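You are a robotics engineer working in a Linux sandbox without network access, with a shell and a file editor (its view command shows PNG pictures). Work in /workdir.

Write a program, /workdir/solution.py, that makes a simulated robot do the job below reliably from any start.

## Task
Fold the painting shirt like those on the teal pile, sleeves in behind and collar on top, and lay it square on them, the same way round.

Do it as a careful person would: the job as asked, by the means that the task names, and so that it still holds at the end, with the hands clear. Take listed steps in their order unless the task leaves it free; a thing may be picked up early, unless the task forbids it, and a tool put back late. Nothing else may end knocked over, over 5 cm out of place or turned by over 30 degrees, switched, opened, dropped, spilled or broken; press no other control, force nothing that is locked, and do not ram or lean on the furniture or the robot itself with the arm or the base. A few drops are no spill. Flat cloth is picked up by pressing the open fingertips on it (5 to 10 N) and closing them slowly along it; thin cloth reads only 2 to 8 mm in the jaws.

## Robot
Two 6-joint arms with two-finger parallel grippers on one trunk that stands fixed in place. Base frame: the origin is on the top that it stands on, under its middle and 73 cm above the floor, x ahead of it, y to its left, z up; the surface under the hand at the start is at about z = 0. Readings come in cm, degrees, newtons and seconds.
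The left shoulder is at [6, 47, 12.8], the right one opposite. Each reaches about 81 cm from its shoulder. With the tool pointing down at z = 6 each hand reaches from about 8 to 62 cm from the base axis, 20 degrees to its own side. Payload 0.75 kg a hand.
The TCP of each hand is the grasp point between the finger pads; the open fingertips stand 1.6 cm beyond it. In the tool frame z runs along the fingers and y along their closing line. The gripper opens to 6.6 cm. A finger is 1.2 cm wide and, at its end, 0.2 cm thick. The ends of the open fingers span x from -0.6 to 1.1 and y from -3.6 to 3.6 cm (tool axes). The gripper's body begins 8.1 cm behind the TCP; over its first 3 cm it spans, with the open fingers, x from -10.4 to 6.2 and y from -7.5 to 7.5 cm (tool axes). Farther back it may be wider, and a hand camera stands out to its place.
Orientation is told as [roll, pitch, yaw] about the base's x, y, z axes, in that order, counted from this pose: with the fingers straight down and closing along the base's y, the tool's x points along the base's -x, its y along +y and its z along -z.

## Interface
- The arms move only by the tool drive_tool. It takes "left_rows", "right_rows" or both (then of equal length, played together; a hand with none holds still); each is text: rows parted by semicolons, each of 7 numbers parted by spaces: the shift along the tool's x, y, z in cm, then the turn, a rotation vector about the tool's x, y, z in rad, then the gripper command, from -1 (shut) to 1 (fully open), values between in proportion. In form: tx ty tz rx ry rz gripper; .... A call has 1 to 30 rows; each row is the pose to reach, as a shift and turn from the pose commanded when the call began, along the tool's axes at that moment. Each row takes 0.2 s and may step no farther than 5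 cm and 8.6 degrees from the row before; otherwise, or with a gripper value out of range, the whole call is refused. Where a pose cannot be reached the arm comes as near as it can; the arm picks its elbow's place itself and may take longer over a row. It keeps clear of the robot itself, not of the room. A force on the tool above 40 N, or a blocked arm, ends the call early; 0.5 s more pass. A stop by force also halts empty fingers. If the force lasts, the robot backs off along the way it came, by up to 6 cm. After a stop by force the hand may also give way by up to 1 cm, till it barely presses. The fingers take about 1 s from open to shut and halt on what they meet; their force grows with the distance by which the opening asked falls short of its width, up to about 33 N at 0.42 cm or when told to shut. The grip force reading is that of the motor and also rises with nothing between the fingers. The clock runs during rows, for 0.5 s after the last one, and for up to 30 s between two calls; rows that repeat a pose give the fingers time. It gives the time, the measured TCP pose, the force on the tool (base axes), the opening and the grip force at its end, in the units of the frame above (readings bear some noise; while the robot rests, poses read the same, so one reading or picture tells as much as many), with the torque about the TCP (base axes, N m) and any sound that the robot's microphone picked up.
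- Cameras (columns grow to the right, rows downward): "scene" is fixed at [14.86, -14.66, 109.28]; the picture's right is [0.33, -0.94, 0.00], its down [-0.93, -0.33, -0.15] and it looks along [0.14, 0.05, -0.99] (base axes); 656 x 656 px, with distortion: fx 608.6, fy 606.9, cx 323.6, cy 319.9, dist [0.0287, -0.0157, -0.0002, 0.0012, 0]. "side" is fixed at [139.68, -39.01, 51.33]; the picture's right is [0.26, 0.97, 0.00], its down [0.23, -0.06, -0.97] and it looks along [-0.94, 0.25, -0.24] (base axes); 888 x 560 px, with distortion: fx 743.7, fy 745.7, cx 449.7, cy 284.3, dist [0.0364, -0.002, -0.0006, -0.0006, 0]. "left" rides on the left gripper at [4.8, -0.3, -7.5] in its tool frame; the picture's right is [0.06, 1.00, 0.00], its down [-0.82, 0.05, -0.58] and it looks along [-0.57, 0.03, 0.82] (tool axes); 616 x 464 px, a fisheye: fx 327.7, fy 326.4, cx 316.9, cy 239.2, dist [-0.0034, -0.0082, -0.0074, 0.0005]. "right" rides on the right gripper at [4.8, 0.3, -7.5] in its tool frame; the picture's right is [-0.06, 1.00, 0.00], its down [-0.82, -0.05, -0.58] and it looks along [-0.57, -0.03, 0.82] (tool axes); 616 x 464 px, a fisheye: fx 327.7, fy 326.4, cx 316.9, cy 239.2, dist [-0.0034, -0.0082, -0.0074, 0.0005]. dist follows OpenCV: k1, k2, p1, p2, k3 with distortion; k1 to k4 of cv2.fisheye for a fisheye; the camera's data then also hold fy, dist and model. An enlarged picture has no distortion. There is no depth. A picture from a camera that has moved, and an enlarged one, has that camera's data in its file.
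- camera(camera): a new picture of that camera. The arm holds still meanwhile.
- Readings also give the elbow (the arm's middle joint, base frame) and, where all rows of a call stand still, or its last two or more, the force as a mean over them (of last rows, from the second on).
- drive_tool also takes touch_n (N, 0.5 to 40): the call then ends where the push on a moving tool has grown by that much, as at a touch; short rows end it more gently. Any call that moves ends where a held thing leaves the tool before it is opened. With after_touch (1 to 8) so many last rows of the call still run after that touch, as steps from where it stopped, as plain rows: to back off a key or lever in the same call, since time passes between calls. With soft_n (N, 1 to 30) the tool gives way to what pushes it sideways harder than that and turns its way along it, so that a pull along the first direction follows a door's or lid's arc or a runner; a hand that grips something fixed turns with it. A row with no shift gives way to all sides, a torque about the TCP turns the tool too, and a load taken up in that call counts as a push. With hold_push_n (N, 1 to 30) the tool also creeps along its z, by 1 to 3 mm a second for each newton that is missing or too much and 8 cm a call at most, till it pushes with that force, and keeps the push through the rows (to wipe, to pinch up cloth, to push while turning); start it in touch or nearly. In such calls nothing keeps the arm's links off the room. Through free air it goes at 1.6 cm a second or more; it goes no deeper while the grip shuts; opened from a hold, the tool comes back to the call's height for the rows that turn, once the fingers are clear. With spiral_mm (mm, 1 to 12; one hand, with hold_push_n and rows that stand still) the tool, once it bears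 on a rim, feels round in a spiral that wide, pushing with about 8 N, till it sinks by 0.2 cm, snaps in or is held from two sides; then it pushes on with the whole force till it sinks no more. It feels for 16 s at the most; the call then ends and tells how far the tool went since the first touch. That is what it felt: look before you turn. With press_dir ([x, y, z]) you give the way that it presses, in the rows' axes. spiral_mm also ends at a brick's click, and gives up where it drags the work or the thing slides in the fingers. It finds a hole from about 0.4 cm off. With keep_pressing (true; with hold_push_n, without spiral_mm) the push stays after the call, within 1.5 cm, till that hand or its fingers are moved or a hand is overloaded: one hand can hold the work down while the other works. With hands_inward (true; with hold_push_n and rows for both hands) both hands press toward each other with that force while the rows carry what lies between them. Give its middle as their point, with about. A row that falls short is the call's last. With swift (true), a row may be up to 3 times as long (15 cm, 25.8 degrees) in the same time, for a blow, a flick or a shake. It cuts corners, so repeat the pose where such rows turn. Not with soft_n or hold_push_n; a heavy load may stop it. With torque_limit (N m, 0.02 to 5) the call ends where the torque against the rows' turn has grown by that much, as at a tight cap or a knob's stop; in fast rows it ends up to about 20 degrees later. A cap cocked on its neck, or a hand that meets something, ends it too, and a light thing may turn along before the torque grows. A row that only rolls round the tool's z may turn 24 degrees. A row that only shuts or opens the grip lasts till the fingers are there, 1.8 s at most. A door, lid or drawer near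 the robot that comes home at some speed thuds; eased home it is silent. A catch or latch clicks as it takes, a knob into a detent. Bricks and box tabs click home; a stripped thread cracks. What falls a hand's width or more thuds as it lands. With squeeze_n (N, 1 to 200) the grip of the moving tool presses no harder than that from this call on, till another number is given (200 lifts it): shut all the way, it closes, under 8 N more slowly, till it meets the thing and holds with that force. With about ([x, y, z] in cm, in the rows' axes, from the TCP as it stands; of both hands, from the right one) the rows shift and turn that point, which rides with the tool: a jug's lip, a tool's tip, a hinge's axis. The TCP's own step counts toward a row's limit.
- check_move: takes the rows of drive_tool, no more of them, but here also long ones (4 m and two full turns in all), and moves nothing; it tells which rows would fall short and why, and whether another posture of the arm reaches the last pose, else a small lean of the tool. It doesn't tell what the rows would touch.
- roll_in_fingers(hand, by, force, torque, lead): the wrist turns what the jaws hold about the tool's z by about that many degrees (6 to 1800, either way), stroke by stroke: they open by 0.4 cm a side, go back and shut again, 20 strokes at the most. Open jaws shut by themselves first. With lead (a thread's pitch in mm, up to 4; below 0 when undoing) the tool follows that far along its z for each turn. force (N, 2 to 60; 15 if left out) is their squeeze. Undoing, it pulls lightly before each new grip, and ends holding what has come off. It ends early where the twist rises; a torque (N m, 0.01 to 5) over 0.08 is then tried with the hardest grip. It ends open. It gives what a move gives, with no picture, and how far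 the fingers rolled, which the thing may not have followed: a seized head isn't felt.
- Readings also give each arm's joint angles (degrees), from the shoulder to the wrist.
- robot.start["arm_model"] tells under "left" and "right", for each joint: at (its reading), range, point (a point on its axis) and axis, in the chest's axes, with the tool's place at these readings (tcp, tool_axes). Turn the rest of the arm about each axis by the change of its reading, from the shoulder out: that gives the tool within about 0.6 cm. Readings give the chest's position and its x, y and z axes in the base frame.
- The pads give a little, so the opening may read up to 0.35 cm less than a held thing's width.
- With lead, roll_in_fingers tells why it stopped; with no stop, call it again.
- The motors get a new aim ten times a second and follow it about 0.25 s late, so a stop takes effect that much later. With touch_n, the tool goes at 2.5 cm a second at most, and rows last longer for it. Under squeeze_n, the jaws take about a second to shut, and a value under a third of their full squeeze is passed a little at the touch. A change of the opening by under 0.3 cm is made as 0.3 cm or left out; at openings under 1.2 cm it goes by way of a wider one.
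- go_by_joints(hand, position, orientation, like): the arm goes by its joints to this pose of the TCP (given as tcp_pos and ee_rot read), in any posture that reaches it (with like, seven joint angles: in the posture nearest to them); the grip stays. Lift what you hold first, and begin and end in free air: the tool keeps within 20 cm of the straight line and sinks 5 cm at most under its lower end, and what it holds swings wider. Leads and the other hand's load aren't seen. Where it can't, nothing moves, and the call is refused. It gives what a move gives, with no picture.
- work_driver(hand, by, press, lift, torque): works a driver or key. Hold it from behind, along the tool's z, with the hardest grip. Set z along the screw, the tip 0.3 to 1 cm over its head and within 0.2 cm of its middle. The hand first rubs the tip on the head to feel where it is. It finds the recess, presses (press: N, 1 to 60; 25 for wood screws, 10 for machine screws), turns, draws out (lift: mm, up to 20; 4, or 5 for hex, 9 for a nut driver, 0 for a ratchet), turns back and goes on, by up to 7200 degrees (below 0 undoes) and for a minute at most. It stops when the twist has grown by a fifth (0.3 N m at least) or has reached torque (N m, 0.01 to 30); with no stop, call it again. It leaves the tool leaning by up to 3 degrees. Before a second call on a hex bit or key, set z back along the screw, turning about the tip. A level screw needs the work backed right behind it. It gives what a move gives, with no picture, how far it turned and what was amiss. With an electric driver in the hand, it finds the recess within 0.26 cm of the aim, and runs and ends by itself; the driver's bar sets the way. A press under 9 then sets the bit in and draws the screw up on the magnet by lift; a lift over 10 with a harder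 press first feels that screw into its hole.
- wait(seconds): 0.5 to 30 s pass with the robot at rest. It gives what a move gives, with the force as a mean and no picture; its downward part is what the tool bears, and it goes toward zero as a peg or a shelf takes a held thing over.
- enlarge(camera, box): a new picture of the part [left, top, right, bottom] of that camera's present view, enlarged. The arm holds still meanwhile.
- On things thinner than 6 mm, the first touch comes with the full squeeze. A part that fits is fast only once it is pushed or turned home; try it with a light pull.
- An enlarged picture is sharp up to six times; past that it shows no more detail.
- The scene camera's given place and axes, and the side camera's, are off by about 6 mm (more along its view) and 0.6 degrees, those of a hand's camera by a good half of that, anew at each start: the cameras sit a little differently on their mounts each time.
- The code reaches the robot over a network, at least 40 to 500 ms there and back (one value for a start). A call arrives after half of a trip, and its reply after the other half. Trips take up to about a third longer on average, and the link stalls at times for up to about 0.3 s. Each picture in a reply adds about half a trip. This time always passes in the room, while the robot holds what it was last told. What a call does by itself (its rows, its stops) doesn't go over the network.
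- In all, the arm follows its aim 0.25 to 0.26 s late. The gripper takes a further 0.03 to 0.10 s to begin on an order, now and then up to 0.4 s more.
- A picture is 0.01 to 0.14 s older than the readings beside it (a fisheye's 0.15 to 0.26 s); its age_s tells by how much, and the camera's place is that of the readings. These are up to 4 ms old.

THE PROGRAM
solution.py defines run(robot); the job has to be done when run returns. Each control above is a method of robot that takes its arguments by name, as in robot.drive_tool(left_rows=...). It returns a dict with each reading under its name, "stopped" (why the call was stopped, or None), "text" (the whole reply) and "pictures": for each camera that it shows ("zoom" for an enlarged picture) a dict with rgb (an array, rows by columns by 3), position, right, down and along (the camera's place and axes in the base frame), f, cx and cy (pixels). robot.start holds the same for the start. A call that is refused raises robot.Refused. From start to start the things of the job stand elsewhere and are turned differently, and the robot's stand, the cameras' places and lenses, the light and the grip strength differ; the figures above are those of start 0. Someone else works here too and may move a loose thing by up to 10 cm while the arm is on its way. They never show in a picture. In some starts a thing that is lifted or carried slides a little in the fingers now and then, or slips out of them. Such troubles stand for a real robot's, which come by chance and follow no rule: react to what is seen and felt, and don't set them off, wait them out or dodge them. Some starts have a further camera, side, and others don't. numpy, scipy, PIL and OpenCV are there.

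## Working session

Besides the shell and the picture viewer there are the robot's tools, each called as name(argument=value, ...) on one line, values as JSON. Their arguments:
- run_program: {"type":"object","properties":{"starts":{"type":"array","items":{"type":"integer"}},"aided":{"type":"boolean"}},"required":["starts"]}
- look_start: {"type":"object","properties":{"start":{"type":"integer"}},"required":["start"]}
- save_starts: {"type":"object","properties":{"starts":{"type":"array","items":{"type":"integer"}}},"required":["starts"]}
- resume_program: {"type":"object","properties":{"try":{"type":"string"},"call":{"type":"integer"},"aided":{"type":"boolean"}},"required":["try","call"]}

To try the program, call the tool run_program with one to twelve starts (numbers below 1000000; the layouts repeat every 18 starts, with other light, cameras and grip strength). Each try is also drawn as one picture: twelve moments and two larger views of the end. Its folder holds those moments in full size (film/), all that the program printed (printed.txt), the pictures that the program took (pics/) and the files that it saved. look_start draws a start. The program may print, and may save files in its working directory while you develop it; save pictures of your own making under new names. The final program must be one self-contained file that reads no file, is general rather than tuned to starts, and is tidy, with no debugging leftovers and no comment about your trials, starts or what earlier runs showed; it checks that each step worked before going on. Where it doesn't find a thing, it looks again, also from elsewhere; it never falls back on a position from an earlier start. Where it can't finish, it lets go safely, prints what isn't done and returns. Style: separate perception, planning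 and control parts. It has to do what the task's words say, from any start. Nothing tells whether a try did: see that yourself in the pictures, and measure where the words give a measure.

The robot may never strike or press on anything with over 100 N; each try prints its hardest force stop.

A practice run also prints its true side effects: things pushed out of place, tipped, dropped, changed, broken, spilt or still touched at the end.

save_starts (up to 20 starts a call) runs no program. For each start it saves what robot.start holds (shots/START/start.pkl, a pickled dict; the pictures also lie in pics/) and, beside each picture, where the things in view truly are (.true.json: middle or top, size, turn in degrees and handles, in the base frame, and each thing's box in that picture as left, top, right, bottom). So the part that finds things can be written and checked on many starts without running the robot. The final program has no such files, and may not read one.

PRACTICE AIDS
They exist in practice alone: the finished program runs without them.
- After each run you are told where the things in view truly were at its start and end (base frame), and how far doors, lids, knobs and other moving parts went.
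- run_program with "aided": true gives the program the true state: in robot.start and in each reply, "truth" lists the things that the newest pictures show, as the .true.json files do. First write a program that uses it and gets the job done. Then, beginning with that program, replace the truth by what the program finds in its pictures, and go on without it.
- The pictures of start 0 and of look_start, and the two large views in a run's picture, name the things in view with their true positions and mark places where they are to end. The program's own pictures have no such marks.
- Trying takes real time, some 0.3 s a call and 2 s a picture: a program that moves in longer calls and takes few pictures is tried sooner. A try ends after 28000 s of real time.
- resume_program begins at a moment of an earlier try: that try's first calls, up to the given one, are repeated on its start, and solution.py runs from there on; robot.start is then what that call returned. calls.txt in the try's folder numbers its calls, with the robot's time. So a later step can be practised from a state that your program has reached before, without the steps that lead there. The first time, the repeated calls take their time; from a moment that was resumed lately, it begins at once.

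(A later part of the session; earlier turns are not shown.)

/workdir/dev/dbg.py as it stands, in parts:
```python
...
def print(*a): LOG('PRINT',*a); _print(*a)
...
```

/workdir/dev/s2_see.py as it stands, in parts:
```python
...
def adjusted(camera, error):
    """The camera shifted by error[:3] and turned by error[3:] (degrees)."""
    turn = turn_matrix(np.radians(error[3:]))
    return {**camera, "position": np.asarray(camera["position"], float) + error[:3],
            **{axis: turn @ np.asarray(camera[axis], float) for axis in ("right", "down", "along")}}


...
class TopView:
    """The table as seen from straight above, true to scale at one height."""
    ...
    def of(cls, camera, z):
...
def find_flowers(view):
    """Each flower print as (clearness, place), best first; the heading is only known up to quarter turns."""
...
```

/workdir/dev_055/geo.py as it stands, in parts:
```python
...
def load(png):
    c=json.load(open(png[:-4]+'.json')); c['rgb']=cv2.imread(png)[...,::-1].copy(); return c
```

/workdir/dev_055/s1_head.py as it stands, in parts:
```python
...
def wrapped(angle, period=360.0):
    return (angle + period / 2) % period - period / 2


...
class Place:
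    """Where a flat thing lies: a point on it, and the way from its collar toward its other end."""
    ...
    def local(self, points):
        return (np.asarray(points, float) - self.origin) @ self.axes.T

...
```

```bash
cd /workdir; ls runs/057_start32 | tr '\n' ' '; sed -n '/== lay_on_pile/,$p' runs/057_start32/log.txt | cut -c1-230 | head -60; ONLY=32 S=1.0 C=4 B=0,56,-26,22 python3 dev/b.py 057 "la[iy][d_][.o][pn]" 99; python3 - <<'E'
import glob,cv2,numpy as np
fs=sorted(glob.glob('/workdir/runs/057_start32/v*lay_on_pile*')+glob.glob('/workdir/runs/057_start32/v*laid*')); ims=[]
for f in fs:
    im=cv2.imread(f); H,W=im.shape[:2]; im=im[int(H-(56+8)*8):int(H-(0+8)*8),int(W-(22+50)*8):int(W-(-26+50)*8)]; ims.append(im)
while len(ims)%3: ims.append(0*ims[0])
cv2.imwrite('/workdir/dev/m1.png',np.vstack([np.hstack(ims[i:i+3]) for i in range(0,len(ims),3)]))
E
```

```text
calls.txt climb_left.pkl climb_right.pkl film film.png log.txt pics printed.txt solution.py v015_.png v016_run.png v033_seek_collar.png v052_lay_out.png v061_slide.png v080_lay_out.png v081_fold_side.png v090_fold_side.png v104_fold_side.png v111_fold_side.png v120_fold_side.png v134_fold_side.png v141_fold_in_half.png v155_fold_in_half.png v162_turn_packet.png v177_turn_packet.png v178_dock_pile.png v185_dock_pile.png v192_dock_pile.png v193_lay_on_pile.png v206_lay_on_pile.png v209_lay_on_pile.png v212_lay_on_pile.png v222_lay_on_pile.png v227_laid.png v228_return_pile.png v235_return_pile.png v242_return_pile.png w019_seek_collar.png w037_lay_out.png w038_lay_out.png w065_lay_out.png w066_lay_out.png w094_fold_side.png w095_fold_side.png w124_fold_side.png w125_fold_side.png w145_fold_in_half.png w146_fold_in_half.png w165_turn_packet.png w197_lay_on_pile.png w198_lay_on_pile.png == lay_on_pile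 #192 t419 real 2032
look #193 area 403 true mid[15.6,-12.7,1.5] corners[[11.1,-21.5,1.5],[4.5,-8.6,1.4],[12.1,-11.3,0.5],[17.6,-13.7,0.5]] neck[6.3,-19.7,0.2] top4.1 open0.28
box [15.3,-14.1,35.6] [22.2,19.0] out 0.8 ['[38.0,4.1,29.0]', '[38.7,4.0,30.0]']
PACKET [15.3,-14.1,35.6] [22.3,19.0] flower [4.9,-0.3] length 0.26 width 0.02 sticking out 0.56 hollow 0.50 fold 0.03 off the middle 0.14 ridges 0.43 creased flower 0.81
CHECK the folded shirt isn't neat length 0.26 width 0.02 sticking out 0.56 hollow 0.50 fold 0.03 off the middle 0.14 ridges 0.43 creased flower 0.81
    drive #196 t428.1 n5  l tip[20.4,-2.0,4.3] err[0.1,0.2,-0.2] F[0.0,-2.0,4.0] o6.57 r tip[28.1,-13.3,4.5] err[-0.1,-0.2,0.0] F[2.0,0.0,3.0] o6.54 
  shift [-0.5,1.75]
  shift [-1.0,1.25]
    drive #199 t430.8 n2  l tip[20.4,-2.1,3.1] err[0.1,0.0,0.1] F[4.0,-9.0,-2.0] o4.98 r tip[28.2,-13.4,3.0] err[0.0,-0.2,-0.0] F[2.0,2.0,4.0] o4.94 
    drive #200 t432.1 n1  l tip[20.3,-2.1,1.7] err[0.0,0.2,-0.1] F[1.0,-2.0,3.0] o4.98 r tip[28.1,-13.1,1.9] err[0.0,-0.1,0.1] F[3.0,1.0,5.0] o4.98 
    drive #201 t434.6 n8 8.0 l tip[20.3,-2.4,1.0] err[0.1,-0.1,-0.8] F[0.0,-1.0,12.0] o4.98 
    drive #202 t436.4 n4 8.0 l tip[18.3,-2.9,0.8] err[0.5,-0.2,-1.0] F[3.0,-3.0,10.0] o0.38 
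  pinched l[17.9,-2.9,1.0] want[17.9,-2.7] lean[5.0,-25.0] o0.38
    drive #203 t438.9 n8 8.0 r tip[28.1,-12.9,1.5] err[0.0,0.0,-0.3] F[1.0,-1.0,13.0] o4.98 
    drive #204 t440.7 n4 8.0 r tip[26.4,-14.1,1.5] err[0.3,0.3,-0.3] F[9.0,8.0,9.0] o0.46 
  pinched r[26.1,-14.4,1.5] want[26.1,-14.6] lean[-16.0,23.0] o0.46
    drive #205 t444.1 n12  l tip[31.3,8.0,14.6] err[-0.0,-0.1,-0.4] F[-1.0,-0.0,-7.0] o0.19 r tip[38.8,-4.8,14.8] err[-0.2,0.2,-0.2] F[-11.0,-11.0,-5.0] o0.42 
CLIMB 3 [31.3,8.0,14.6] ['[38.0,4.1,29.0]', '[38.7,4.0,30.0]'] REL mid[-9.8,1.2] hem[[-16.6,-2.6],[-13.0,12.5]] cuffs[[-11.1,5.4],[-8.7,-0.6]] neck[-18.2,0.5] top15.7
    drive #208 t447.6 n5  l tip[38.2,12.2,11.8] err[-0.2,0.0,-0.7] F[1.0,-1.0,4.0] o0.19 r tip[45.7,-1.0,12.3] err[-0.2,-0.1,-0.1] F[2.0,3.0,4.0] o0.42 
CLIMB 5 [38.2,12.2,11.8] ['[38.0,4.1,29.0]', '[38.7,4.0,30.0]'] REL mid[-4.0,1.4] hem[[-11.8,-2.5],[-10.4,12.4]] cuffs[[-5.9,5.6],[-3.0,-0.4]] neck[-14.2,0.2] top13.2
    drive #211 t450.9 n4  l tip[41.4,14.1,7.1] err[-0.2,0.0,-0.7] F[2.0,-2.0,4.0] o0.19 r tip[49.1,1.1,7.9] err[-0.1,0.1,0.1] F[2.0,3.0,3.0] o0.42 
CLIMB 7 [41.4,14.1,7.1] ['[38.0,4.1,29.0]', '[38.7,4.0,30.0]'] REL mid[-1.2,1.6] hem[[-9.4,-2.5],[-8.1,12.8]] cuffs[[-3.8,5.8],[-0.8,-0.2]] neck[-12.2,0.5] top8.8
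    drive #216 t455.4 n3  l tip[42.9,15.1,4.9] err[-0.5,-0.1,-0.6] F[-4.0,1.0,6.0] o0.19 r tip[50.8,2.1,5.8] err[-0.2,0.0,0.3] F[-13.0,-12.0,3.0] o0.46 
    drive #217 t456.6 n1  l tip[43.6,15.0,5.0] err[-0.2,-0.2,-0.5] F[-9.0,6.0,2.0] o0.19 r tip[51.1,2.3,5.8] err[-0.1,0.2,0.3] F[-14.0,-13.0,1.0] o0.46 
    drive #218 t458.1 n2  l tip[45.0,15.9,4.9] err[-0.1,-0.1,-0.6] F[-9.0,5.0,-0.0] o3.00 r tip[52.4,3.1,5.9] err[-0.1,0.3,0.4] F[-16.0,-15.0,2.0] o3.00 
    drive #219 t460.4 n7  l tip[46.3,16.6,14.2] err[-0.0,-0.2,-0.3] F[-0.0,0.0,-6.0] o3.00 r tip[53.7,3.8,14.4] err[-0.1,0.2,-0.1] F[14.0,12.0,1.0] o3.00 
look #222 area 437 true mid[38.6,6.0,5.5] corners[[33.7,-1.4,6.9],[27.2,12.4,3.1],[33.9,8.3,4.7],[39.2,4.3,4.7]] neck[30.5,-0.3,5.4] top8.2 open0.28
ONPILE [2.0,1.7,-2.2] REL mid[0.7,1.8] hem[[-7.1,-2.3],[-6.1,12.9]] cuffs[[-2.2,6.0],[0.4,-0.0]] neck[-9.4,0.2] top8.2 ['[38.1,4.2,28.0]', '[38.8,4.1,29.0]']
box [39.0,4.6,31.2] [21.4,19.9] out 1.5 ['[38.1,4.2,28.0]', '[38.8,4.1,29.0]']
PACKET [38.9,4.6,31.2] [21.5,19.9] flower [6.9,-0.3] length 0.58 width 0.41 sticking out 1.03 hollow 0.58 fold 1.07 off the middle 0.14 ridges 0.11 creased flower 0.96
CHECK the shirt doesn't lie neatly on the pile short of the fold -1.62 sticking out 0.79 length 0.58 width 0.41 ridges 0.11 creased flower 0.96
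== return_pile #222 real 2404
    drive #224 t469.9 n1  r tip[26.4,-12.7,38.8] err[0.0,0.1,-0.5] F[0.0,0.0,2.0] o6.61 
laid REL mid[0.7,1.8] hem[[-7.1,-2.3],[-6.1,12.9]] cuffs[[-2.2,6.0],[0.4,-0.0]] neck[-9.4,0.2] top8.2
look #228 area 437 true mid[38.6,6.0,5.5] corners[[33.7,-1.4,6.9],[27.2,12.4,3.1],[33.9,8.3,4.7],[39.2,4.3,4.7]] neck[30.5,-0.3,5.4] top8.2 open0.28
box [39.0,4.6,31.5] [21.4,19.9] out 1.6 ['[38.1,4.2,28.0]', '[38.8,4.1,29.0]']
pushes r20 w90 s0 l18 t-43 c3.1 ->[36.0,21.9,-11.7] | l20 w90 s0 l17 t27 c-2.1 ->[35.7,38.5,15.0]
  table right ? [43.0,-7.9,1.1] [-6.0,20.0]
    drive #230 t479.0 n5  r tip[43.0,-8.1,2.1] err[-0.0,-0.2,-0.0] F[2.0,1.0,4.0] o6.61 
    drive #231 t481.8 n9 4.0 r tip[43.0,-8.0,1.1] err[0.0,-0.1,-1.0] F[4.0,2.0,8.0] o6.57 
    drive #232 t488.7 n30 4.0 r tip[30.8,10.4,1.1] err[0.5,0.3,-1.0] F[9.0,21.0,8.0] o6.57 
    drive #233 t490.3 n3  r tip[30.6,10.1,12.4] err[0.2,0.0,-1.6] F[-3.0,-7.0,-4.0] o6.61 
look #235 area 444 true mid[38.7,21.6,5.5] corners[[30.0,20.2,6.8],[35.3,34.4,3.1],[37.1,26.6,4.6],[38.0,20.0,4.7]] neck[28.5,23.1,5.3] top8.1 open0.28
box [38.7,21.1,-14.7] [21.4,20.0] out 1.0 ['[36.8,20.6,-17.0]', '[37.6,20.1,-17.0]']
pushes l20 w90 s1 l18 t37 c-2.7 ->[37.2,38.5,22.0]
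  table left ? [38.0,8.1,1.1] [11.0,18.0]
    drive #237 t498.7 n5  l tip[37.8,8.1,2.1] err[-0.2,0.0,-0.0] F[2.0,-2.0,4.0] o6.57 
    drive #238 t501.5 n9 4.0 l tip[37.8,8.1,0.7] err[-0.2,0.0,-1.4] F[2.0,-6.0,11.0] o6.57 
    drive #239 t507.4 n24 4.0 l tip[44.0,28.3,0.7] err[-0.4,0.6,-1.4] F[-10.0,8.0,2.0] o6.61 
    drive #240 t509.0 n3  l tip[44.4,27.7,13.2] err[0.0,-0.1,-1.0] F[-1.0,0.0,-5.0] o6.57 
look #242 area 449 true mid[38.3,39.1,5.5] corners[[31.4,33.4,6.7],[29.0,48.4,2.9],[34.4,42.6,4.7],[38.4,37.3,4.7]] neck[28.6,35.3,5.3] top8.1 open0.29
box [38.5,38.3,16.0] [21.2,19.9] out 0.8 ['[37.0,36.7,13.0]', '[38.1,37.2,13.0]']
FINAL REL mid[0.6,1.8] hem[[-7.4,-2.2],[-6.3,13.0]] cuffs[[-2.4,6.1],[0.3,0.0]] neck[-9.7,0.3] top8.1 [38.5,38.3,16.0] home [35.7,38.5,15.0]
END #242 real 2587
```

View /workdir/dev/m1.png

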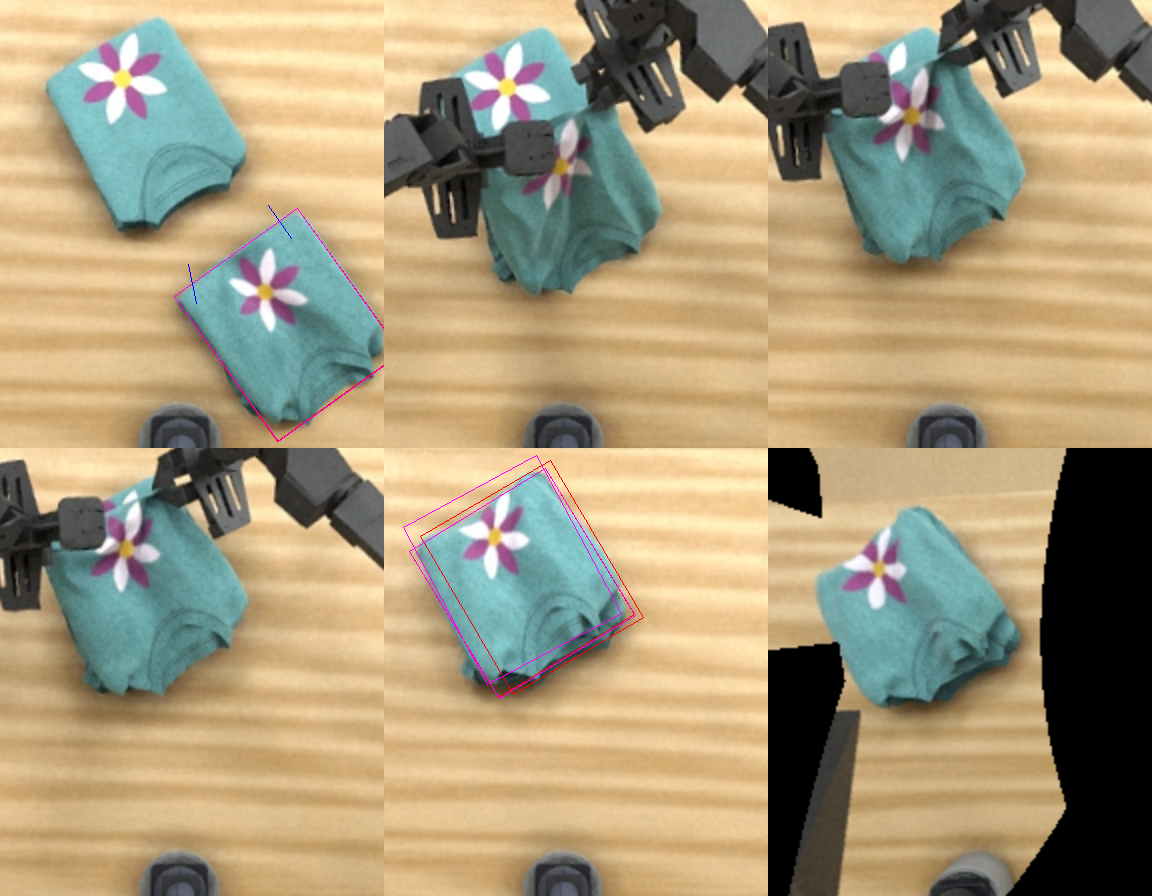

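```bash
cd /workdir; cat dev/lib.py; cat dev/build.sh; ls runs/057_start32/pics | tail -40 | grep png | tr '\n' ' '; grep "^stack" runs/057_start32/log.txt; cat dev/t10.py | head -40
```

```text
import time,glob,sys,json,pickle
sys.path.insert(0,'/workdir/dev')
from geo import load; from mont import mont
exec(''.join(open(f).read() for f in sorted(glob.glob('/workdir/dev/s[0-9]_*.py'))))
def picture(cam,z,box=(0,56,-32,36),k=2):
    px=project(cam,lifted(GRID,z)).astype('f4'); im=cv2.remap(np.ascontiguousarray(cam['rgb'][...,::-1]),px[...,0],px[...,1],cv2.INTER_LINEAR); return im
class Draw:
    def __init__(s,im,box=(0,56,-32,36),k=1.5):
        s.b=box; s.k=k/CELL; i0,i1,j0,j1=[int((v-CORNER[n//2])/CELL) for n,v in enumerate(box)]
        s.im=cv2.resize(im[i0:i1,j0:j1][::-1,::-1],None,fx=k,fy=k)
    def p(s,q): return (int((s.b[3]-q[1]-CELL/2)*s.k),int((s.b[1]-q[0]-CELL/2)*s.k))
    def dot(s,q,c=(0,0,255),r=2): cv2.circle(s.im,s.p(q),r,c,-1)
    def line(s,P,c=(0,0,255),closed=False): cv2.polylines(s.im,[np.array([s.p(q) for q in P])],closed,c,1)
#!/bin/bash
# build.sh expfile : solution.py = parts + debug + experiment
cd /workdir; cat dev/s[0-9]_*.py dev/dbg.py $1 > solution.py; python3 -m py_compile solution.py && date
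211_scene.png 218_scene.png 225_scene.png 226_scene.png 230_left.png 231_right.png 240_scene.png 241_side.png 243_scene.png 244_side.png 246_scene.png 247_side.png 248_left.png 249_right.png 256_scene.png 259_right.png 261_side.png 262_scene.png 269_scene.png 276_scene.png stack [35.7,38.5,15.1] true ['[33.8,37.8,11.0]', '[34.8,39.1,14.0]']
stack [35.7,38.5,15.0] true ['[33.8,37.8,11.0]', '[34.8,39.1,14.0]']
stack [36.1,23.2,-14.7] true ['[34.6,24.5,-17.0]', '[35.2,23.8,-16.0]']
stack [39.7,3.3,30.5] true ['[38.0,4.1,29.0]', '[38.7,4.0,30.0]']
from lib import *
import re,ast,os
run=sys.argv[1]; ims=[]
for d in sorted(glob.glob(f'/workdir/runs/{run}_start*'),key=lambda d:int(d.split('start')[1])):
    L=open(d+'/log.txt').read()
    if 'ONPILE' not in L: continue
    err=np.array(ast.literal_eval(re.search(r'calib \d+ (\S+)',L)[1])); P=sorted(glob.glob(d+'/pics/*.png')); names=[p.split('_')[-1][:-4] for p in P]
    V=[v for v in sorted(glob.glob(d+'/v*.png')) if 'laid' not in v]; j=[i for i,v in enumerate(V) if 'lay_on_pile' in v][int(os.environ.get('J',1))]; k=[i for i,n in enumerate(names) if n=='scene'][j+3]
    cam=adjusted(load(P[k]),err); view=TopView.of(cam,STACK_TOP); mask=view.shirt(); f=footprint(mask,cam['position'],STACK_TOP)
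    on=re.search(r'ONPILE.*',L)[0]; pk=re.findall(r'PACKET.*',L[:L.index('ONPILE')])[-1]
    p=fit_packet(view,f); b=fit_box(f,p.place.heading)
    print(d.split('start')[1],'cut',len(view.cut_off(mask)),'table',*pk.split()[2:5],'| stack',np.round([*p.place.origin,p.place.heading],1),np.round(2*p.half,1),np.round(p.place.local(p.flower.origin),1),'out %.1f'%b.sticking_out,re.search(r'mid\S+',on)[0],re.search(r'neck\S+',on)[0],on[on.index("['"):])
    D=Draw(picture(cam,STACK_TOP),box=(24,62,-14,24),k=2.4); D.line(outline(f),(255,0,0),True); D.line(p.place.points(p.half*[[1,1],[1,-1],[-1,-1],[-1,1]]),(255,0,255),True)
    for t,c in zip(re.findall(r"'(\[[^']*\])'",on),((0,255,255),(0,0,255))):
        v=ast.literal_eval(t); D.line(Place(np.array(v[:2]),v[2]).points(PILE_HALF*[[1,1],[1,-1],[-1,-1],[-1,1]]),c,True)
    ims.append(D.im)
while len(ims)%4: ims.append(0*ims[0])
cv2.imwrite('m1.png',np.vstack([np.hstack(ims[i:i+4]) for i in range(0,len(ims),4)]))
```

```bash
cd /workdir/dev; cat > t12.py <<'E'
from lib import *
import re,ast
d='/workdir/runs/057_start32'; L=open(d+'/log.txt').read(); err=np.array(ast.literal_eval(re.search(r'calib \d+ (\S+)',L)[1]))
pile=Place(np.array([39.7,3.3]),30.5)
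for n,zs in ((225,(4.2,)),(240,(11,12.5)),(243,(9,10.5)),(246,(6.5,7.5)),(256,(6.2,7))):
    cam=adjusted(load(d+'/pics/%d_scene.png'%n),err)
    for z in zs:
        print(n,z,[(round(c,2),np.round(pile.local(f.origin),1).tolist(),round(wrapped(f.heading-pile.heading,90))) for c,f in find_flowers(TopView.of(cam,z))])
print(cam['position'])
E
python3 t12.py
```

```text
225 4.2 [(np.float64(0.49), [6.1, 0.0], 0), (np.float64(0.39), [-25.2, -1.9], 9)]
240 11 [(np.float64(0.42), [3.8, 1.2], 0), (np.float64(0.15), [-7.3, 0.7], -2)]
240 12.5 [(np.float64(0.41), [3.2, 1.4], 0), (np.float64(0.14), [-7.7, 1.0], -3)]
243 9 [(np.float64(0.3), [0.1, 0.6], -1)]
243 10.5 [(np.float64(0.29), [-0.3, 0.8], 0)]
246 6.5 [(np.float64(0.35), [3.7, 1.0], 1)]
246 7.5 [(np.float64(0.35), [3.4, 1.2], 2)]
256 6.2 [(np.float64(0.34), [6.9, 1.3], 2)]
256 7 [(np.float64(0.34), [6.6, 1.4], 1)]
[  4.59   2.75 108.45]
```

```bash
cd /workdir/dev; cat > t13.py <<'E'
"""hem corners and cuffs, in the shirt's own frame, at strip / packet / towed"""
from lib import *
import re,ast
for d in sorted(glob.glob(f'/workdir/runs/{sys.argv[1]}_start*'),key=lambda d:int(d.split('start')[1])):
    L=open(d+'/log.txt').read().split('== return_pile')[0].splitlines(); t=None; out=[]
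    for l in L:
        m=re.search(r'true mid(\[.*?\]) corners(\[\[.*?\]\]) neck(\[.*?\])',l)
        if m and l.startswith('look'): t=[np.array(ast.literal_eval(g)) for g in m.groups()]
        if l.startswith(('STRIP','PACKET')) and t is not None:
            v=ast.literal_eval(l.split()[1]); P=Place(t[0][:2],v[2]); q=P.local(t[1][:,:2])
            if l[0]=='S': q=q*[1,-1]
            out.append('%s hem %5.1f %5.1f (%5.1f %5.1f) z%.1f %.1f'%(l[0],q[0,1],q[1,1],q[0,0],q[1,0],t[1][0,2],t[1][1,2]))
    print(d.split('start')[1].rjust(2),' | '.join(out[:3]))
E
python3 t13.py 057; python3 t13.py 055; cd ..; S=0.8 C=4 B=2,52,-18,18 python3 dev/b.py 057 fold_in_half 0
```

```text
24 S hem  -4.1   6.1 ( 22.0  20.9) z1.9 2.5 | P hem  -2.1   5.7 ( -8.5  -8.1) z1.5 1.6 | P hem  -2.2   5.5 ( -8.6  -7.9) z1.5 1.6
25 
26 S hem  -5.1   4.1 ( 22.1  21.3) z2.0 1.9 | P hem  -5.4   2.6 ( -7.1  -6.3) z1.0 1.0 | P hem  -5.6   2.6 ( -7.3  -6.6) z1.1 1.0
27 S hem  -2.8   4.8 ( 22.2  20.5) z1.9 3.6 | P hem  -2.6   4.0 ( -8.1  -7.5) z1.4 1.1 | P hem  -2.7   4.2 ( -8.5  -7.6) z1.4 1.3
28 S hem  -6.7   4.5 ( 20.1  21.4) z2.4 -1.5 | P hem  -6.6   3.6 ( -5.2  -7.4) z1.7 1.1 | P hem  -7.0   3.8 ( -5.1  -7.4) z1.8 1.5
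29 S hem  -6.7   4.6 ( 22.2  21.6) z1.8 1.8 | P hem  -7.0   4.5 ( -8.5  -7.9) z0.9 0.9 | P hem  -7.6   4.3 ( -8.2  -8.0) z0.9 0.8
30 S hem  -1.3   4.6 ( 21.8  20.8) z1.4 2.0 | P hem  -1.5   3.9 ( -7.8  -7.3) z1.2 1.3 | P hem  -1.9   3.7 ( -7.9  -7.3) z0.9 1.4
31 S hem  -3.4   4.5 ( 21.7  22.3) z1.6 2.1 | P hem  -2.8   3.8 ( -8.2  -8.9) z1.5 0.9 | P hem  -3.1   3.7 ( -8.3  -8.9) z1.5 0.9
32 S hem  -5.8   9.8 ( 22.2  19.1) z2.9 3.0 | P hem  -4.3   9.4 ( -8.1  -6.9) z1.1 1.3 | P hem  -4.5   9.8 ( -8.8  -6.6) z1.5 1.4
33 S hem  -4.2   6.9 ( 22.5  21.7) z2.0 1.8 | P hem  -4.8   6.5 ( -8.0  -8.3) z1.2 0.9 | P hem  -4.6   6.9 ( -8.4  -8.1) z1.3 0.8
34 S hem  -6.0   4.8 ( 21.9  21.4) z2.5 2.5 | P hem  -5.5   4.5 ( -7.8  -7.2) z0.8 0.8 | P hem  -5.8   4.4 ( -8.0  -7.3) z0.9 0.9
35 S hem  -2.5   5.4 ( 22.0  22.2) z2.3 1.0 | P hem  -2.5   4.6 ( -8.4  -8.4) z1.2 1.0 | P hem  -2.8   4.5 ( -8.5  -8.5) z1.2 1.0
 0 S hem  -3.6   7.6 ( 22.4  21.4) z2.6 2.5 | P hem  -3.2   6.9 ( -8.6  -7.7) z1.7 0.8 | P hem  -3.2   7.2 ( -9.0  -7.6) z1.7 0.9
 1 S hem  -3.7   7.5 ( 22.3  19.2) z3.2 3.4 | P hem  -3.3   7.2 ( -8.4  -6.5) z1.0 1.4 | P hem  -3.6   7.6 ( -8.8  -6.2) z1.7 1.5
 2 S hem  -7.7   6.1 ( 22.7  21.6) z2.1 1.7 | P hem  -7.2   5.9 ( -6.8  -6.7) z0.7 1.1 | P hem  -6.7   6.5 ( -7.8  -5.9) z0.9 1.3
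 3 S hem  -6.7   6.7 ( 22.5  21.5) z1.6 1.9 | P hem  -6.0   7.0 ( -8.9  -7.9) z0.9 0.9 | P hem  -5.9   7.3 ( -9.2  -7.7) z1.0 1.0
 4 S hem  -4.8   7.6 ( 21.7  20.4) z2.9 2.5 | P hem  -1.7   7.8 ( -7.0  -6.1) z1.3 1.3 | P hem  -2.1   7.7 ( -7.4  -5.8) z1.2 1.4
 5 S hem  -5.0   6.8 ( 22.6  21.2) z2.9 3.3 | P hem  -3.2   6.1 (-10.1  -8.9) z1.1 1.1 | P hem  -3.3   6.0 (-10.1  -9.0) z1.1 1.1
 6 S hem  -4.8   7.5 ( 20.6  20.6) z2.1 2.3 | P hem  -4.4   6.2 ( -5.7  -6.7) z0.9 1.2 | P hem  -4.9   6.2 ( -5.5  -7.0) z0.9 1.4
 7 S hem  -5.8   5.2 ( 22.4  21.5) z2.5 1.5 | P hem  -6.1   4.5 ( -7.3  -6.9) z1.1 0.9 | P hem  -6.2   4.9 ( -7.8  -6.7) z1.2 1.0
 8 S hem  -3.9   3.2 ( 22.2  21.8) z2.7 1.4 | P hem  -3.0   2.9 ( -8.7  -8.5) z0.9 0.9
 9 S hem  -6.0   6.8 ( 22.4  21.4) z2.3 2.5 | P hem  -6.5   6.1 ( -7.3  -6.5) z0.6 1.1 | P hem  -6.8   5.9 ( -7.1  -6.7) z0.8 1.1
10 S hem  -8.3   3.8 ( 21.3  21.2) z0.3 -0.4
11 S hem  -3.5   4.2 ( 22.4  22.6) z2.5 1.5 | P hem  -3.3   4.2 ( -7.9  -7.6) z0.5 0.9 | P hem  -3.4   4.2 ( -8.0  -7.6) z0.6 1.0
```

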